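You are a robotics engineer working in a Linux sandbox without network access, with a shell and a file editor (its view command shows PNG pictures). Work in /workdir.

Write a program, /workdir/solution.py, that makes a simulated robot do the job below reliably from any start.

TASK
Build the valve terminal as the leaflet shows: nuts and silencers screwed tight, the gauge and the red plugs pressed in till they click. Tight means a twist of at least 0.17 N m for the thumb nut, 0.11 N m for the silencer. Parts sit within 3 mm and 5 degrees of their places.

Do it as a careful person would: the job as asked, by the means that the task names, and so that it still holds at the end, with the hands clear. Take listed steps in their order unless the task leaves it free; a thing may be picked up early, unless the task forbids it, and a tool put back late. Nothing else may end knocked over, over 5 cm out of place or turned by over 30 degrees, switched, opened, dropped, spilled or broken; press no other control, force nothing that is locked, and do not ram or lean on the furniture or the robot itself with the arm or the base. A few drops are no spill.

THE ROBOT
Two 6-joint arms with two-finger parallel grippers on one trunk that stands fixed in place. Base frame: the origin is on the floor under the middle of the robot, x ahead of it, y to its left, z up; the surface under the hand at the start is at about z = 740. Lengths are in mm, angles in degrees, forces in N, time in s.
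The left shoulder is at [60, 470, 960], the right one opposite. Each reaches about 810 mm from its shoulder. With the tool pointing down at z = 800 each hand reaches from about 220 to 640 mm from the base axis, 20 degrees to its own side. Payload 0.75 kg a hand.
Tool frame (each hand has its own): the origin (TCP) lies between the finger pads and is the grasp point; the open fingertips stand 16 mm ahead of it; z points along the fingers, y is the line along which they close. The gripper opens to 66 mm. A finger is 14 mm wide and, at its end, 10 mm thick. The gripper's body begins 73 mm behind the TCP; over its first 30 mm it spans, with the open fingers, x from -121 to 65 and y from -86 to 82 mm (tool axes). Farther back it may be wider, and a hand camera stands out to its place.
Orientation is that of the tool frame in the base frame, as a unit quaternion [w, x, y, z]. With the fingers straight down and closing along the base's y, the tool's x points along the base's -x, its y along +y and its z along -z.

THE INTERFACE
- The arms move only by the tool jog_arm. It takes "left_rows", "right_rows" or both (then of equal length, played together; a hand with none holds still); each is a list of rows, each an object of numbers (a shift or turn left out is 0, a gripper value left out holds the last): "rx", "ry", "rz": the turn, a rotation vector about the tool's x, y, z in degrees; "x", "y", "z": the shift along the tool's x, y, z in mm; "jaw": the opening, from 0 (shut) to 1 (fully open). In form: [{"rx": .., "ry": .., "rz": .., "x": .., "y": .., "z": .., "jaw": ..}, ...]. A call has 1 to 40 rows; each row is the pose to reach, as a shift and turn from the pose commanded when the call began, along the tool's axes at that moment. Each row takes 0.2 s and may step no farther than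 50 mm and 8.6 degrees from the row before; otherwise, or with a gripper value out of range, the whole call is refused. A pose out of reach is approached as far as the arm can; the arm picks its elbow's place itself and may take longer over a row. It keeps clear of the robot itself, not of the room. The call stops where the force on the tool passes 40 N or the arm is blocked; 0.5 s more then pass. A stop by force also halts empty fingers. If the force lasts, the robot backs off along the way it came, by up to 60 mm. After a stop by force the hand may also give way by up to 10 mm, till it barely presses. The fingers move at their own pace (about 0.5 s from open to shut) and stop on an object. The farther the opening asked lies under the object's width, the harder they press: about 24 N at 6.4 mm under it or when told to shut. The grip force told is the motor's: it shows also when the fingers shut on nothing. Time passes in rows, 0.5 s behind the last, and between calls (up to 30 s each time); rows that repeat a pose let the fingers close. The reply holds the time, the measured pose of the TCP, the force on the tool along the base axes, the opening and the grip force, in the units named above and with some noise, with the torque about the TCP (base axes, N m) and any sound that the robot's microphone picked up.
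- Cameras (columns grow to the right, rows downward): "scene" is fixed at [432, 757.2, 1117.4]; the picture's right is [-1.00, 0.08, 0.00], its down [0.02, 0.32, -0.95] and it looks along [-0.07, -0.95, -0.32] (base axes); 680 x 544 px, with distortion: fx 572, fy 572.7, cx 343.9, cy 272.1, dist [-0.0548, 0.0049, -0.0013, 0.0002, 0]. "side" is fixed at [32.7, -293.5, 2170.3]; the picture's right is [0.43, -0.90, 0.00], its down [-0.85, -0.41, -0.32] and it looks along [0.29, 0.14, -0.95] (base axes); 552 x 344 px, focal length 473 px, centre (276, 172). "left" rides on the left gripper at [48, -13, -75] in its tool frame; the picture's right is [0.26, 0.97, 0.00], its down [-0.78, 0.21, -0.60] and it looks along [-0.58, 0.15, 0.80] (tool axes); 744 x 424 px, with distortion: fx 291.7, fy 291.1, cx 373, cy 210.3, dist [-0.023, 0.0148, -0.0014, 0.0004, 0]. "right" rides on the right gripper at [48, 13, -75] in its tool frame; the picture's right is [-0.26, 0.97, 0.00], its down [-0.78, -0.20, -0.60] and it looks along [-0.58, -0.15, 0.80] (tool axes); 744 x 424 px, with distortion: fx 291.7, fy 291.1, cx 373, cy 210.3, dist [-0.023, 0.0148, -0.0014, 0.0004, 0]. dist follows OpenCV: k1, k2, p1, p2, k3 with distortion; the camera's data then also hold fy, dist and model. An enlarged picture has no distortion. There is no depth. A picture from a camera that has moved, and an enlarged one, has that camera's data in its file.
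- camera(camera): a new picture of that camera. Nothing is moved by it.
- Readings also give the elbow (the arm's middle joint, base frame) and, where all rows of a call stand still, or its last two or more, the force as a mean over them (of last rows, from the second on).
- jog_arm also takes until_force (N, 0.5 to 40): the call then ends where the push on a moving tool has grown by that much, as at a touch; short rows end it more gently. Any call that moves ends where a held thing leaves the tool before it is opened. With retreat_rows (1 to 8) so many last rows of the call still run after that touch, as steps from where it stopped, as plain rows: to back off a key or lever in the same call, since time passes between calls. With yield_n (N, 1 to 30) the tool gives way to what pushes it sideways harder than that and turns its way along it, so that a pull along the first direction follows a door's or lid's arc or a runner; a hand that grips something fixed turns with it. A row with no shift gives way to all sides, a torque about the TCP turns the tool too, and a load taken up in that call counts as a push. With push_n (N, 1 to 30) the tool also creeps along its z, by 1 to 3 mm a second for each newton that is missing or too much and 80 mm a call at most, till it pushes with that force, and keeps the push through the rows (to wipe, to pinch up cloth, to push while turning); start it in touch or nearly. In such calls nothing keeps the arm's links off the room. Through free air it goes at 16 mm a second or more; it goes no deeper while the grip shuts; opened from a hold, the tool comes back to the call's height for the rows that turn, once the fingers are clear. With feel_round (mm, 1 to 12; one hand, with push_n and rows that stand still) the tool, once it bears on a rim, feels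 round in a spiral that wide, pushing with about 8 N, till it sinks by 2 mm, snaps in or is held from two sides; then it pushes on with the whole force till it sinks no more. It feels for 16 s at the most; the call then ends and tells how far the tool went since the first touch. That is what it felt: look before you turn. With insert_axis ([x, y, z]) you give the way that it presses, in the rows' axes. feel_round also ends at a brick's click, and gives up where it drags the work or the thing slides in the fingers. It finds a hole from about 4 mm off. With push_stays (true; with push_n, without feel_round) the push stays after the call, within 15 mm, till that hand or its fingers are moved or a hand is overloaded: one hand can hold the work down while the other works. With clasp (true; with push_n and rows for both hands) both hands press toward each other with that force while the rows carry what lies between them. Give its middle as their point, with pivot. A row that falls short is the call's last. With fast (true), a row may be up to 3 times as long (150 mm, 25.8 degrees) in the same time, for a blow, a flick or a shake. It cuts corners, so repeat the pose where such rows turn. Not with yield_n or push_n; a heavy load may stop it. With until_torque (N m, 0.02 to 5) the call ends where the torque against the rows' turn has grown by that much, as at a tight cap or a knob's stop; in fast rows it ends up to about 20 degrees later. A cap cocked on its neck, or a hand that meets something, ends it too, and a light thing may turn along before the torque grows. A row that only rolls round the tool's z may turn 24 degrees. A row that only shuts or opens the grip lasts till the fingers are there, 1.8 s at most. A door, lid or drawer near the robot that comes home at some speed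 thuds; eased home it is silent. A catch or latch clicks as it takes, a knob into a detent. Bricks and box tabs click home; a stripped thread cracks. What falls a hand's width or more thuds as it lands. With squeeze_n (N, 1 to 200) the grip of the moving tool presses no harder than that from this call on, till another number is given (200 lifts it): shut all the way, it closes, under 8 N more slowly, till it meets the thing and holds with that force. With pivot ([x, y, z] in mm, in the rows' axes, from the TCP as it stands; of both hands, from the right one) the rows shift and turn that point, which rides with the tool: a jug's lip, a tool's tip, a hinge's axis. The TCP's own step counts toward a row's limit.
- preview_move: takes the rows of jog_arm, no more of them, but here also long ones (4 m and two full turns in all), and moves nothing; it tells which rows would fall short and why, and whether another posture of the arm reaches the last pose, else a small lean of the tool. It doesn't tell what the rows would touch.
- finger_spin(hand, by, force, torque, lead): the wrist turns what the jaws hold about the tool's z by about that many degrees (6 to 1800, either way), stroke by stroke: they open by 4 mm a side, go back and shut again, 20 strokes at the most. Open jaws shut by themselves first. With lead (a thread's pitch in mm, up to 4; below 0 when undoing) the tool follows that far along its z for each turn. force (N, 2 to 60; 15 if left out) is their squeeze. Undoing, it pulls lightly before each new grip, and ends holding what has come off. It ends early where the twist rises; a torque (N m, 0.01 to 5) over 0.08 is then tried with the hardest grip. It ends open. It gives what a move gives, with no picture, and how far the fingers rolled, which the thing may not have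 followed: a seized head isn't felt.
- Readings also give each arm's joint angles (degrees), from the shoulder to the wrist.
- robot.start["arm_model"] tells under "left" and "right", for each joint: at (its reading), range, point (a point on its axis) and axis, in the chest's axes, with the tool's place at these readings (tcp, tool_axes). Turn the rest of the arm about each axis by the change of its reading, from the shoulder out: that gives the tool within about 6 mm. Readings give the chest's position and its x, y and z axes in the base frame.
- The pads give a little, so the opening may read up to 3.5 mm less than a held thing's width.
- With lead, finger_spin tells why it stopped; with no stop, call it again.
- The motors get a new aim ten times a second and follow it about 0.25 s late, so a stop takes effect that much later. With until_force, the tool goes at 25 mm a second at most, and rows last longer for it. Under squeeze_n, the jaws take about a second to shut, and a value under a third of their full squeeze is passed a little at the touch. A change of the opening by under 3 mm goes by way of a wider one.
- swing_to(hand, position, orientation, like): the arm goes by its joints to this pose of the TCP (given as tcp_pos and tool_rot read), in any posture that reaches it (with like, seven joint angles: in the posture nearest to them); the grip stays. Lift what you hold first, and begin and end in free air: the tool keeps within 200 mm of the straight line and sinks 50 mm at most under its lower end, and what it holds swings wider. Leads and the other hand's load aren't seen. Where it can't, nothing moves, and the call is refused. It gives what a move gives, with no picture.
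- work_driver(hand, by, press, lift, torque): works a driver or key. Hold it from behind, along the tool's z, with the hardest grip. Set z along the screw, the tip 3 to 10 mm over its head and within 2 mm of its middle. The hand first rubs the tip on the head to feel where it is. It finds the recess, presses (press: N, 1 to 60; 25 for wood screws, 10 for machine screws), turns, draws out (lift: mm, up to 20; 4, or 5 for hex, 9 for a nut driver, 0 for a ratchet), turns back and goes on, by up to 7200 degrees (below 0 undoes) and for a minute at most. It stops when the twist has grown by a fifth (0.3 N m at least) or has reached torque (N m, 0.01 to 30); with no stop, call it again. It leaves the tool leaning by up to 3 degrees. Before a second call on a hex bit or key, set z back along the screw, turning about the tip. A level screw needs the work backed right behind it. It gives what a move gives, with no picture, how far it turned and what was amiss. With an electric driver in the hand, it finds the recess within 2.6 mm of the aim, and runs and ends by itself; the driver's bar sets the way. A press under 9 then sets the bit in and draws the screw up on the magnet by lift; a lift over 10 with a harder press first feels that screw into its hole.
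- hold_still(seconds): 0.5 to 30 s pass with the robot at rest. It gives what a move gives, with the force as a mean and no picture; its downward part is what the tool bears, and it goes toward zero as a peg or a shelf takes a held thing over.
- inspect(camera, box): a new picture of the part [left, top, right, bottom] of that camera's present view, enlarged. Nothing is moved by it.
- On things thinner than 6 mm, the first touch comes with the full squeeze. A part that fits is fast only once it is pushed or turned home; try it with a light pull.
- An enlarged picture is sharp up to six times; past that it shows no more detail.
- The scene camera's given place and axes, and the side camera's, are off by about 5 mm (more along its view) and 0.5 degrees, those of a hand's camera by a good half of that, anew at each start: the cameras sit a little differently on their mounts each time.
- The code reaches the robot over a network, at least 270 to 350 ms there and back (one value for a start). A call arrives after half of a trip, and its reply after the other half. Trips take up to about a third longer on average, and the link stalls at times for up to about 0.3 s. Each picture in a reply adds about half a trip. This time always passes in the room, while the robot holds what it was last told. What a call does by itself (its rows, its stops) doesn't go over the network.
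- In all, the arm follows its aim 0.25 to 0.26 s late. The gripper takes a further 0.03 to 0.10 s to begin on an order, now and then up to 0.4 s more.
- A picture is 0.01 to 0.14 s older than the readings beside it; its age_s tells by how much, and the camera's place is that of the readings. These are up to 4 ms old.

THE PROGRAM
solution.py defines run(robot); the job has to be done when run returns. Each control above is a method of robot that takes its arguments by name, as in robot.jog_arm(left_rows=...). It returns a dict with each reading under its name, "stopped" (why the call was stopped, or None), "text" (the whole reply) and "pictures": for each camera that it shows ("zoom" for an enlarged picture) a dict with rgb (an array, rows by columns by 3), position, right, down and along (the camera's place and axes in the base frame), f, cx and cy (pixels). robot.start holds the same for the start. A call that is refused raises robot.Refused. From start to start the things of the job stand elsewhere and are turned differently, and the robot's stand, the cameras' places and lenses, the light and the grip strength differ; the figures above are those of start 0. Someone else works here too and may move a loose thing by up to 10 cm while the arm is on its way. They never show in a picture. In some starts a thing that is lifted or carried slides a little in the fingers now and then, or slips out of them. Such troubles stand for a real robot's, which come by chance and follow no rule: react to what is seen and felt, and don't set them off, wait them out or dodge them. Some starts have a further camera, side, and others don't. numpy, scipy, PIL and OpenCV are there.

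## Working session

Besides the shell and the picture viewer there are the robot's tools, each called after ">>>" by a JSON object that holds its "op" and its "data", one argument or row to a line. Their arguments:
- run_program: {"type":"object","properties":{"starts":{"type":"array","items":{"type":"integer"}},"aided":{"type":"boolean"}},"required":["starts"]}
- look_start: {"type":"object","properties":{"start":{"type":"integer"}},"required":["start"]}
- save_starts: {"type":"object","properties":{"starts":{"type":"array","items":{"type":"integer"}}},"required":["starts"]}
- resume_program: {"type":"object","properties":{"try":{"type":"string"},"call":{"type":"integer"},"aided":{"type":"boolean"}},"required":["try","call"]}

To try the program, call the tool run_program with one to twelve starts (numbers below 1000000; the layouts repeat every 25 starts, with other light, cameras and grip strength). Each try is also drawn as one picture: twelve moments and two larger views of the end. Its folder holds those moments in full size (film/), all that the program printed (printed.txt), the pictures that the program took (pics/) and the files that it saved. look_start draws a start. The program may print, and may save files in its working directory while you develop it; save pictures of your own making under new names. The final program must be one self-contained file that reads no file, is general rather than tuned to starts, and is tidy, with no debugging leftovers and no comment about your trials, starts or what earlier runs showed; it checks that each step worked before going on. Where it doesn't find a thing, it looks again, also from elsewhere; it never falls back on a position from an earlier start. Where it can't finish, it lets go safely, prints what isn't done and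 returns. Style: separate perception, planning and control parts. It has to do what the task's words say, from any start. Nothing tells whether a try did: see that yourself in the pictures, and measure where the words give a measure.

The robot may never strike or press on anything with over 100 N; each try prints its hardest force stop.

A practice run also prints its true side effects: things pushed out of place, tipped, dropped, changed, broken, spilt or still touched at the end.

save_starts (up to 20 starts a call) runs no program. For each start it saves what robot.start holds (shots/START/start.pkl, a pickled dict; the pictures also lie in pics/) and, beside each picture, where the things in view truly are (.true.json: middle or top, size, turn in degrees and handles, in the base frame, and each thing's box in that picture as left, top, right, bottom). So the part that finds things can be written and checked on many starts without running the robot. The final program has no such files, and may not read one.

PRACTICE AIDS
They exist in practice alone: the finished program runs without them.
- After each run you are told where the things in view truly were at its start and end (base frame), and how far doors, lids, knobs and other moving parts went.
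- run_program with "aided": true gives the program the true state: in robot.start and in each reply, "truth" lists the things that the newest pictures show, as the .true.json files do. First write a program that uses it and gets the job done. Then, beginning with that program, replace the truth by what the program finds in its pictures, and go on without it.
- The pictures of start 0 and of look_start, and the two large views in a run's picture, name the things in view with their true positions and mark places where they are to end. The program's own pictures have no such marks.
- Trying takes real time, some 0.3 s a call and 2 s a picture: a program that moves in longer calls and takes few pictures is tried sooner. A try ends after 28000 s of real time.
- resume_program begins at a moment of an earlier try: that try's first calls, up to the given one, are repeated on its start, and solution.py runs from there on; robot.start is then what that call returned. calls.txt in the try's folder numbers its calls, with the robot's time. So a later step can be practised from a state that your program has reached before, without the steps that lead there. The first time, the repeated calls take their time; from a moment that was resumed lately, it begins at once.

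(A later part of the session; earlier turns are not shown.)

View /workdir/tmp/a.png

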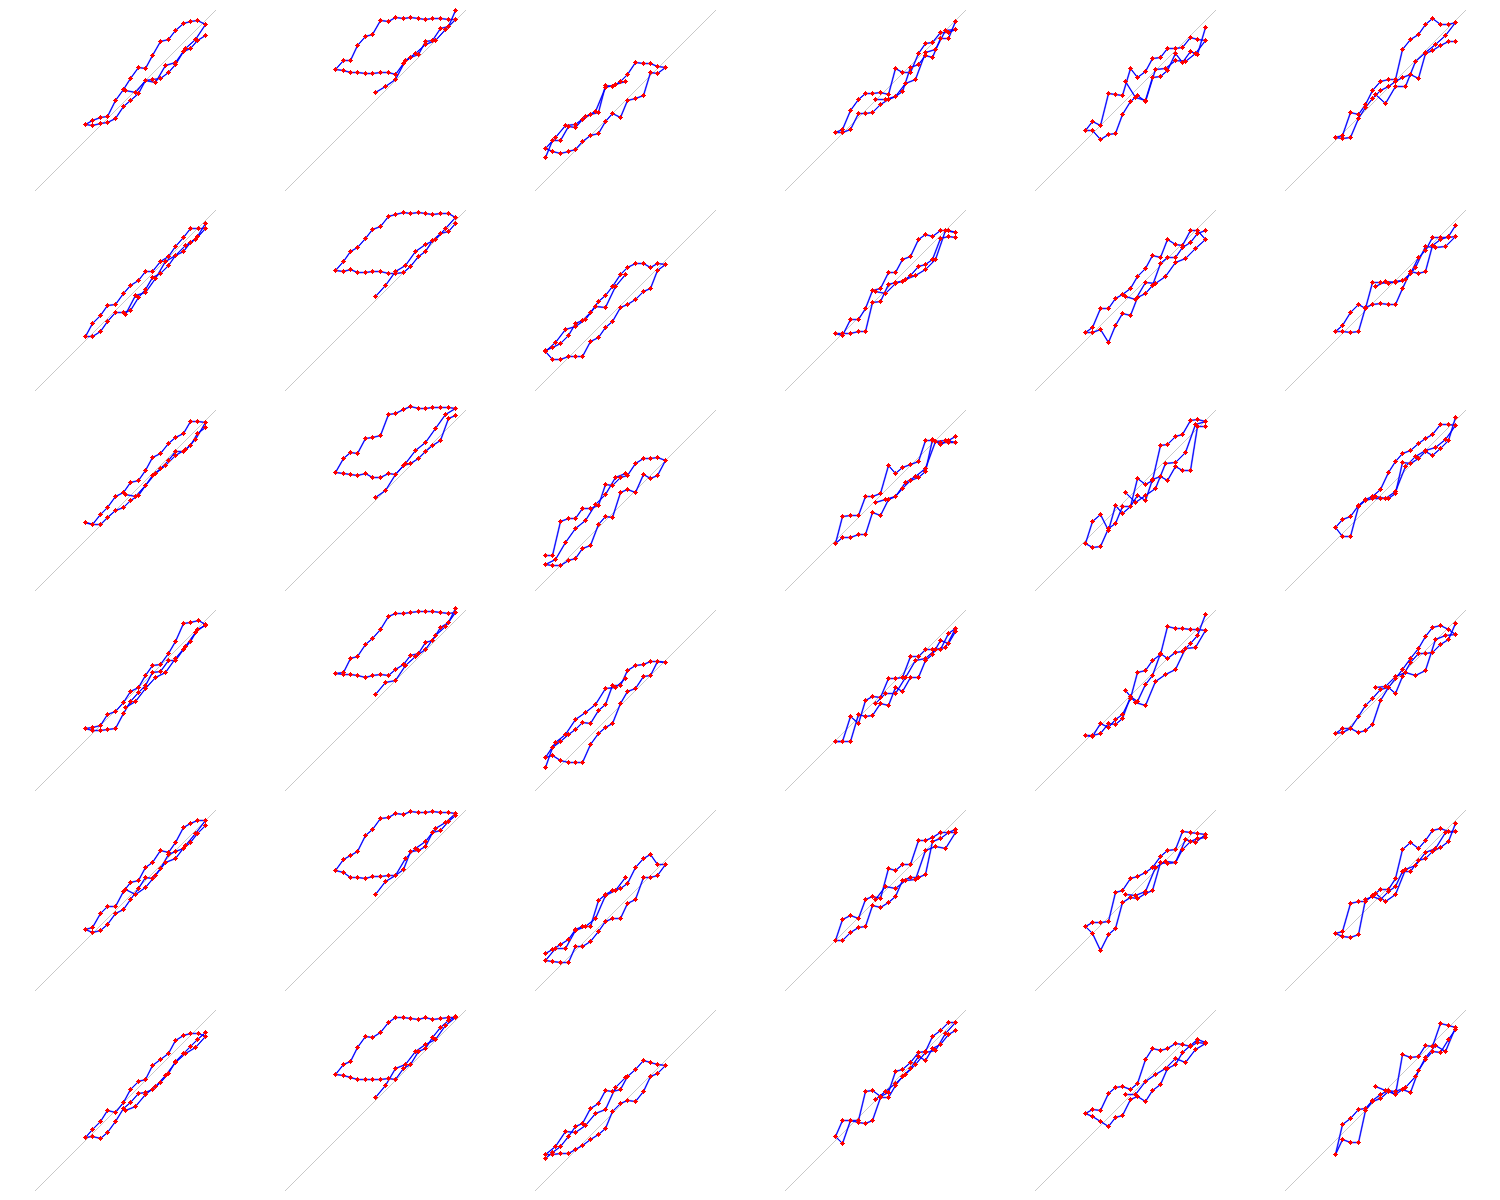

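```bash
cd /workdir && ls && wc -l src/* exp/*
```

```text
exp
pics
py
runs
shots
solution.py
src
start0
tmp
tools_m.py
  184 src/10_geometry.py
  222 src/30_fit.py
   55 src/40_kin.py
    4 exp/all.py
   29 exp/ba.py
   62 exp/base.py
   53 exp/dims.py
   27 exp/e1.py
   44 exp/e2.py
   22 exp/e3.py
   15 exp/kin.py
  717 total
```

```bash
cd /workdir && cat src/10_geometry.py src/30_fit.py src/40_kin.py
```

```text
import itertools
from dataclasses import dataclass, field

import cv2
import numpy as np
from scipy.spatial.transform import Rotation


# ======================================================================================
# Geometry: poses are 4 x 4 matrices; lengths in mm, angles in degrees
# ======================================================================================

X, Y, Z = np.eye(3)


def turn(vector):
    """Rotation matrix of a rotation vector in degrees."""
    return cv2.Rodrigues(np.radians(np.asarray(vector, float)))[0]


def turn_vector(rotation):
    return np.degrees(Rotation.from_matrix(rotation).as_rotvec())


def pose(position=(0, 0, 0), rotation=None):
    result = np.eye(4)
    result[:3, 3] = position
    if rotation is not None:
        result[:3, :3] = rotation
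    return result


def turned(vector):
    return pose(rotation=turn(vector))


def inverse(frame):
    back = frame[:3, :3].T
    return pose(-back @ frame[:3, 3], back)


def apply(frame, points):
    return np.asarray(points, float) @ frame[:3, :3].T + frame[:3, 3]


def moved(frame, shift):
    return pose(shift) @ frame


def twist_pose(twist):
    """Pose of six numbers: a shift and a rotation vector."""
    return pose(twist[:3], turn(twist[3:]))


def pose_twist(frame):
    return np.r_[frame[:3, 3], turn_vector(frame[:3, :3])]


def unit(vector):
    return vector / np.maximum(np.linalg.norm(vector, axis=-1, keepdims=True), 1e-9)


def angle_between(a, b):
    return float(np.degrees(np.arccos(np.clip(unit(a) @ unit(b), -1, 1))))


def heading(vector):
    return float(np.degrees(np.arctan2(vector[1], vector[0])))


def wrap(angle):
    return (angle + 180.0) % 360.0 - 180.0


@dataclass
class Solid:
    """A convex piece between two parallel polygons whose corners run anticlockwise about z."""
    bottom: np.ndarray
    top: np.ndarray
    colour: tuple
    painted: bool = False


def rectangle(x, y, z):
    return np.array([[x[0], y[0], z], [x[1], y[0], z], [x[1], y[1], z], [x[0], y[1], z]], float)


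def circle(radius, z, at=(0, 0), corners=24):
    angles = np.arange(corners) * 2 * np.pi / corners
    radius = radius * 2 / (1 + np.cos(np.pi / corners))
    return np.c_[at[0] + radius * np.cos(angles), at[1] + radius * np.sin(angles), np.full(corners, z)]


def block(x, y, z, colour):
    return Solid(rectangle(x, y, z[0]), rectangle(x, y, z[1]), colour)


def rod(radius, z, colour, at=(0, 0), top_radius=None, corners=24):
    return Solid(circle(radius, z[0], at, corners), circle(top_radius or radius, z[1], at, corners), colour)


def paint(outline, colour):
    """A flat mark, such as a gasket or the mouth of a hole, on a level face."""
    return Solid(outline - 0.02 * Z, outline + 0.05 * Z, colour, painted=True)


class Shape:
    """A union of convex solids: casts rays, lists its visible edges and tells distances."""

    def __init__(self, solids):
        self.solids = solids
        most = max(len(solid.top) for solid in solids) + 2
        planes, ends, sides, owners = [], [], [], []
        for index, solid in enumerate(solids):
            low, high = solid.bottom, solid.top
            count = len(low)
            this, after = np.arange(count), (np.arange(count) + 1) % count
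            normals = np.r_[unit(np.cross(low[after] - low, high - low)), [-Z, Z]]
            faces = np.c_[normals, -np.sum(normals * np.r_[low, low[:1], high[:1]], axis=1)]
            planes.append(faces[np.minimum(np.arange(most), count + 1)])
            lid = np.full(count, count + 1)
            groups = [(high, high[after], lid if solid.painted else this, lid)]
            if not solid.painted:
                groups += [(low, low[after], this, lid - 1), (low[after], high[after], this, after)]
            for start, end, first, second in groups:
                ends.append(np.stack([start, end], 1))
                sides.append(np.stack([faces[first], faces[second]], 1))
                owners.append(np.full(count, index))
        self.planes = np.array(planes)
        self.edge_ends, self.edge_sides, self.edge_owner = map(np.concatenate, (ends, sides, owners))
        bend = np.sum(self.edge_sides[:, 0, :3] * self.edge_sides[:, 1, :3], axis=1)
        self.edge_sharp = (bend < 0.5) | (bend > 0.99999)
        corners = [np.r_[solid.bottom, solid.top] for solid in solids]
        self.corners = np.concatenate(corners)
        self.centres = np.array([points.mean(0) for points in corners])
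        self.radii = np.array([np.linalg.norm(points - points.mean(0), axis=1).max() for points in corners])
        self.colours = np.array([solid.colour for solid in solids], float)
        self.middle = (self.corners.min(0) + self.corners.max(0)) / 2
        self.radius = float(np.linalg.norm(self.corners - self.middle, axis=1).max())

    def cast(self, origin, rays):
        """For each ray: the multiple of it at which it first hits, the solid hit and the normal there."""
        depth = np.full(len(rays), np.inf)
        solid = np.full(len(rays), -1)
        normal = np.zeros((len(rays), 3))
        towards = self.centres - origin
        ahead = unit(rays) @ towards.T
        ray, piece = np.nonzero((np.sum(towards ** 2, 1) - ahead ** 2 < self.radii ** 2) & (ahead > -self.radii))
        if len(ray) == 0:
            return depth, solid, normal
        height = (self.planes[..., :3] @ origin + self.planes[..., 3])[piece]
        slope = np.einsum("nfk,nk->nf", self.planes[piece, :, :3], rays[ray])
        slope[slope == 0] = 1e-12
        crossing = -height / slope
        entries = np.where(slope < 0, crossing, -np.inf)
        face = entries.argmax(1)
        enter = entries[np.arange(len(face)), face]
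        hit = np.nonzero((enter < np.where(slope > 0, crossing, np.inf).min(1)) & (enter > 0))[0]
        hit = hit[np.argsort(-enter[hit])]
        depth[ray[hit]] = enter[hit]
        solid[ray[hit]] = piece[hit]
        normal[ray[hit]] = self.planes[piece[hit], face[hit], :3]
        return depth, solid, normal

    def facing_edges(self, eye):
        """Indices of the outline and of the sharp edges that face the eye."""
        facing = self.edge_sides[..., :3] @ eye + self.edge_sides[..., 3] > 0
        return np.nonzero((facing[:, 0] != facing[:, 1]) | (facing.all(1) & self.edge_sharp))[0]

    def distance(self, points, within):
        """The least distance of the points from the shape (negative inside), capped at `within`."""
        points = points[np.linalg.norm(points - self.middle, axis=1) < self.radius + within]
        gaps = np.linalg.norm(points[:, None] - self.centres, axis=2)
        point, piece = np.nonzero(gaps < self.radii + within)
        if len(point) == 0:
            return within
        heights = np.einsum("nfk,nk->nf", self.planes[piece, :, :3], points[point]) + self.planes[piece, :, 3]
        return min(within, float(heights.max(1).min()))


@dataclass
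class Body:
    shape: Shape
    frame: np.ndarray


# ======================================================================================
# Perception: pictures, and fitting a shape's edges to them
# ======================================================================================

COLOUR_AXES = np.array([[1 / 3, 1 / 3, 1 / 3], [0.8, -0.8, 0], [-0.4, -0.4, 0.8]], np.float32)


class Picture:
    """A picture without distortion. `frame` is the camera's pose: x right, y down, z along."""

    def __init__(self, data):
        self.f, self.centre = float(data["f"]), np.array([data["cx"], data["cy"]], float)
        rgb = np.ascontiguousarray(data["rgb"][..., :3])
        if data.get("dist") is not None:
            lens = np.array([[self.f, 0, data["cx"] - 0.5], [0, data["fy"], data["cy"] - 0.5], [0, 0, 1]])
            plain = np.array([[self.f, 0, data["cx"] - 0.5], [0, self.f, data["cy"] - 0.5], [0, 0, 1]])
            maps = cv2.initUndistortRectifyMap(lens, np.array(data["dist"]), None, plain, rgb.shape[1::-1], cv2.CV_32F)
            rgb = cv2.remap(rgb, *maps, cv2.INTER_CUBIC, borderMode=cv2.BORDER_REPLICATE)
        self.centre -= 0.5
        self.rgb = rgb
        self.size = np.array(rgb.shape[1::-1])
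        axes = np.column_stack([data["right"], data["down"], data["along"]])
        self.frame = pose(data["position"], Rotation.from_matrix(axes).as_matrix())
        self._blurred = {}

    def project(self, points):
        """Pixels of points given in the camera's frame."""
        return points[..., :2] / np.maximum(points[..., 2:], 1e-3) * self.f + self.centre

    def rays(self, pixels):
        flat = (pixels - self.centre) / self.f
        return np.concatenate([flat, np.ones_like(flat[..., :1])], -1)

    def shows(self, pixels, margin=0.0):
        return np.all((pixels >= margin) & (pixels <= self.size - 1 - margin), axis=-1)

    def colours_at(self, pixels, blur):
        """Brightness and two colour differences at a two-dimensional array of pixels."""
        if blur not in self._blurred:
            self._blurred[blur] = cv2.GaussianBlur(self.rgb.astype(np.float32) @ COLOUR_AXES.T, (0, 0), blur)
        pixels = pixels.astype(np.float32)
        return cv2.remap(self._blurred[blur], pixels, None, cv2.INTER_LINEAR, borderMode=cv2.BORDER_REPLICATE)


@dataclass
class Hits:
    depth: np.ndarray
    body: np.ndarray
    solid: np.ndarray
    normal: np.ndarray
    colour: np.ndarray


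def cast_rays(bodies, rays):
    """What rays from the camera meet first; the bodies' frames are given in the camera's frame."""
    count = len(rays)
    hits = Hits(np.full(count, np.inf), np.full(count, -1), np.full(count, -1), np.zeros((count, 3)),
                np.zeros((count, 3)))
    for index, body in enumerate(bodies):
        rotation = body.frame[:3, :3]
        depth, solid, normal = body.shape.cast(-body.frame[:3, 3] @ rotation, rays @ rotation)
        nearer = depth < hits.depth
        hits.depth[nearer], hits.body[nearer], hits.solid[nearer] = depth[nearer], index, solid[nearer]
        hits.normal[nearer] = normal[nearer] @ rotation.T
        hits.colour[nearer] = body.shape.colours[solid[nearer]]
    return hits


def expected_colours(hits, up):
    """The colours that hits should show, and by how much the light may change their brightness."""
    level = np.clip(hits.normal @ up, 0, 1)
    colours = hits.colour @ COLOUR_AXES.T * (0.62 + 0.38 * level)[:, None]
    return colours, colours[:, 0] * (0.3 - 0.18 * level) + 4


@dataclass
class EdgeSamples:
    """Points on a shape's visible edges, with the change of colour that is expected across each."""
    edge: np.ndarray
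    share: np.ndarray
    points: np.ndarray
    pixels: np.ndarray
    normals: np.ndarray
    contrast: np.ndarray

    def pick(self, chosen):
        return EdgeSamples(*(values[chosen] for values in vars(self).values()))


def sample_edges(picture, body, others, up, step, guard):
    """Samples the body's edges, leaving out what is hidden or lies within `guard` pixels of a nearer thing."""
    shape = body.shape
    edges = shape.facing_edges(inverse(body.frame)[:3, 3])
    ends = apply(body.frame, shape.edge_ends[edges])
    lengths = np.linalg.norm(ends[:, 1] - ends[:, 0], axis=1) * picture.f / np.maximum(ends[..., 2].mean(1), 40)
    along = np.r_[0, np.cumsum(lengths)]
    marks = np.arange(step / 2, along[-1], step)
    which = np.searchsorted(along, marks) - 1
    share = (marks - along[which]) / lengths[which]
    direction = ends[which, 1] - ends[which, 0]
    seen = ends[which, 0] + share[:, None] * direction
    pixels = picture.project(seen)
    tangent = picture.project(seen + 0.1 * unit(direction)) - pixels
    normals = unit(tangent[:, ::-1] * [1, -1])
    samples = EdgeSamples(edges[which], share, apply(inverse(body.frame), seen), pixels, normals, seen)
    samples = samples.pick((seen[:, 2] > 15) & picture.shows(pixels, 4))
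    if len(samples.edge) > 1500:
        samples = samples.pick(np.linspace(0, len(samples.edge) - 1, 1500).astype(int))
    count, depth = len(samples.edge), samples.contrast[:, 2]
    offsets = np.array([-1.0, 1.0, 0.0, -guard, guard])[:, None, None]
    hits = cast_rays([body] + others, picture.rays((samples.pixels + offsets * samples.normals).reshape(-1, 2)))
    colours, doubt = expected_colours(hits, up)
    colours, doubt = colours.reshape(5, count, 3), doubt.reshape(5, count)
    owner, solid, near = hits.body.reshape(5, count), hits.solid.reshape(5, count), hits.depth.reshape(5, count)
    normal = hits.normal.reshape(5, count, 3)
    visible = (near[2] > depth - 0.4) & ((owner[:2] == 0) & (solid[:2] == shape.edge_owner[samples.edge])).any(0)
    visible &= ~((owner[3:] > 0) & (near[3:] < depth - 2 - 3 * guard * depth / picture.f)).any(0)
    contrast = colours[1] - colours[0]
    visible &= (np.abs(contrast).sum(1) > 6) | (np.sum(normal[0] * normal[1], 1) < 0.5)
    contrast[:, 0] = np.sign(contrast[:, 0]) * np.maximum(np.abs(contrast[:, 0]) - 0.8 * (doubt[0] + doubt[1]), 0)
    contrast[(owner[:2] < 0).any(0)] = 0
    samples.contrast = contrast
    return samples.pick(visible)


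def edge_response(picture, samples, pixels, pitch):
    """How strongly the picture shows each sample's edge at pixels (samples x places x 2), from 0 to 1."""
    across = samples.normals[:, None] * pitch
    change = picture.colours_at(pixels + across, 0.8 * pitch) - picture.colours_at(pixels - across, 0.8 * pitch)
    known = np.linalg.norm(samples.contrast, axis=1) > 10
    signed = np.einsum("npk,nk->np", change, unit(samples.contrast))
    strength = np.where(known[:, None], np.maximum(signed, 0), 0.6 * np.linalg.norm(change, axis=2))
    return strength / (strength + 12)


def find_edges(picture, samples, pitch, reach):
    """The three best edges across each sample: their offsets in pixels and their strengths."""
    offsets = np.arange(-reach - 1, reach + 2) * pitch
    response = edge_response(picture, samples, samples.pixels[:, None] + offsets[:, None] * samples.normals[:, None],
                             pitch)
    before, here, after = response[:, :-2], response[:, 1:-1], response[:, 2:]
    peaks = np.where((here > before) & (here >= after) & (here > 0.17), here, 0)
    places = offsets[1:-1] + pitch * 0.5 * (before - after) / np.minimum(before - 2 * here + after, -1e-6)
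    best = np.argsort(-peaks, axis=1)[:, :3]
    strengths = np.take_along_axis(peaks, best, 1)
    return np.where(strengths > 0, np.take_along_axis(places, best, 1), 1e3), strengths


def best_shift(picture, samples, pitch, reach):
    """The shift of all samples within the picture at which they meet the most edges."""
    samples = samples.pick(np.linspace(0, len(samples.edge) - 1, min(len(samples.edge), 250)).astype(int))
    line = np.arange(-int(reach / pitch), int(reach / pitch) + 1) * pitch
    shifts = np.stack(np.meshgrid(line, line), -1).reshape(-1, 2)
    scores = edge_response(picture, samples, samples.pixels[:, None] + shifts, pitch).mean(0)
    return shifts[np.argmax(scores * (1 - 0.15 * np.sum(shifts ** 2, 1) / reach ** 2))]


def pixel_jacobian(picture, frame, points, normals):
    """How far points move along their normals in the picture for a twist in the body's frame."""
    seen = apply(frame, points)
    pull = np.c_[normals, -np.sum(normals * seen[:, :2], 1) / seen[:, 2]] * (picture.f / seen[:, 2:])
    pull = pull @ frame[:3, :3]
    return np.c_[pull, np.radians(np.cross(points, pull))]


@dataclass
class Fit:
    """A shape's pose in the camera's frame; `information` is what the pictures alone tell of its twist."""
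    frame: np.ndarray
    information: np.ndarray
    support: float
    samples: int


def fit_shape(pictures, shape, guess, prior, others, up, slack):
    """Fits the shape to pictures taken from one place.

    `guess` is its pose in the camera's frame, `prior` the covariance of a twist about that pose, `others`
    are the bodies round it, and `slack` (mm) is how far to the side it is looked for."""
    frame, weight_of_prior = guess, np.linalg.inv(prior)
    distance = max(apply(guess, shape.middle)[2], 60)
    sharpest = max(picture.f for picture in pictures)
    coarse = np.clip(slack * sharpest / distance / 6, 1, max(1, min(shape.radius, 25) * sharpest / distance / 12))
    pitches = [2 ** level for level in range(int(round(np.log2(coarse))), -1, -1)]
    samples = sample_edges(pictures[0], Body(shape, frame), others, up, 3, 2)
    if len(samples.edge) > 10 and slack * pictures[0].f / distance > 4:
        pitch = max(1, int(pitches[0] * pictures[0].f / sharpest))
        shift = best_shift(pictures[0], samples, pitch, min(slack * pictures[0].f / distance, 25 * pitch))
        frame = moved(frame, np.r_[shift, 0] * np.median(apply(frame, samples.points)[:, 2]) / pictures[0].f)
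    information, support, count = np.zeros((6, 6)), 0.0, 0
    for pitch, reach in [(pitches[0], 6)] + [(pitch, 4) for pitch in pitches] + [(1, 3)]:
        found = []
        for picture in pictures:
            own = max(1, int(round(pitch * picture.f / sharpest)))
            samples = sample_edges(picture, Body(shape, frame), others, up, 3, 2 + own * reach / 2)
            if len(samples.edge):
                found.append((picture, samples, own, *find_edges(picture, samples, own, reach)))
        if not found:
            return Fit(guess, np.zeros((6, 6)), 0.0, 0)
        for tolerance in reach * np.array([0.6, 0.45, 0.35, 0.3]):
            information, pull, agreeing, count = np.zeros((6, 6)), np.zeros(6), 0.0, 0
            for picture, samples, own, offsets, strengths in found:
                now = np.sum((picture.project(apply(frame, samples.points)) - samples.pixels) * samples.normals, 1)
                misses = offsets - now[:, None]
                scale = np.maximum(tolerance * own, 0.12 * picture.f / distance)
                weights = strengths / (1 + (misses / scale) ** 2) ** 2
                chosen = weights.argmax(1)[:, None]
                miss, weight = np.take_along_axis(misses, chosen, 1)[:, 0], np.take_along_axis(weights, chosen, 1)[:, 0]
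                noise = 0.5 * own + 0.1 * picture.f / distance
                weight = weight * min(1.0, 60 / len(miss)) / noise ** 2
                jacobian = pixel_jacobian(picture, frame, samples.points, samples.normals)
                information += jacobian.T @ (jacobian * weight[:, None])
                pull += jacobian.T @ (miss * weight)
                clear = np.linalg.norm(samples.contrast, axis=1) > 10
                agreeing += np.sum(clear & (np.abs(miss) < 1.2 + 0.35 * picture.f / distance))
                count += int(clear.sum())
            away = pose_twist(inverse(guess) @ frame)
            frame = frame @ twist_pose(np.linalg.solve(information + weight_of_prior, pull - weight_of_prior @ away))
            support = agreeing / max(count, 1)
    return Fit(frame, information, float(support), count)


# ======================================================================================
# Planning: the arms' kinematics
# ======================================================================================

UPPER_ARM = (59.55, 300.0)
FOREARM = 300.0
WRIST_TO_TCP = 199.6


def about(axis, angle):
    c, s = np.cos(np.radians(angle)), np.sin(np.radians(angle))
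    if axis == "z":
        return np.array([[c, -s, 0], [s, c, 0], [0, 0, 1]])
    return np.array([[c, 0, s], [0, 1, 0], [-s, 0, c]])


class Linkage:
    """The nominal arm. Joints: waist, shoulder, elbow, forearm roll, wrist pitch, wrist roll."""

    def __init__(self, hand, start):
        model = start["arm_model"][hand]
        self.shoulder = np.array(model["point"][1]) + np.round(start["chest position"])
        self.sense = np.array([1, 1, 1, 1, 1, 1]) if hand == "right" else np.array([-1, 1, 1, -1, 1, -1])
        self.low, self.high = np.delete(np.array(model["range"]), 2, axis=0).T

    def points(self, joints):
        """The elbow, the wrist and the tool's pose."""
        q = joints * self.sense
        upper = about("z", q[0]) @ about("y", q[1])
        elbow = self.shoulder + upper @ [UPPER_ARM[0], 0, UPPER_ARM[1]]
        fore = upper @ about("y", q[2])
        wrist = elbow + FOREARM * fore[:, 2]
        tool = fore @ about("z", q[3]) @ about("y", q[4]) @ about("z", q[5])
        return elbow, wrist, pose(wrist + WRIST_TO_TCP * tool[:, 2], tool)

    def forward(self, joints):
        return self.points(joints)[2]

    def backward(self, tool, near=None):
        """Joint angles for a pose of the tool, elbow up and wrist bent down; None when it is too far."""
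        reach = tool[:3, 3] - WRIST_TO_TCP * tool[:3, 2] - self.shoulder
        upper, offset = np.hypot(*UPPER_ARM), np.arctan2(*UPPER_ARM)
        cosine = (reach @ reach - upper ** 2 - FOREARM ** 2) / (2 * upper * FOREARM)
        if abs(cosine) > 1:
            return None
        bend = np.arccos(cosine)
        lean = np.arctan2(np.hypot(*reach[:2]), reach[2]) - np.arctan2(FOREARM * np.sin(bend), upper + FOREARM * cosine)
        arm = np.degrees([np.arctan2(reach[1], reach[0]), lean - offset, bend + offset])
        rest = (about("z", arm[0]) @ about("y", arm[1] + arm[2])).T @ tool[:3, :3]
        wrist = np.degrees([np.arctan2(rest[1, 2], rest[0, 2]), np.arccos(np.clip(rest[2, 2], -1, 1)),
                            np.arctan2(rest[2, 1], -rest[2, 0])])
        joints = np.r_[arm, wrist] * self.sense
        return joints if near is None else near + wrap(joints - near)
```

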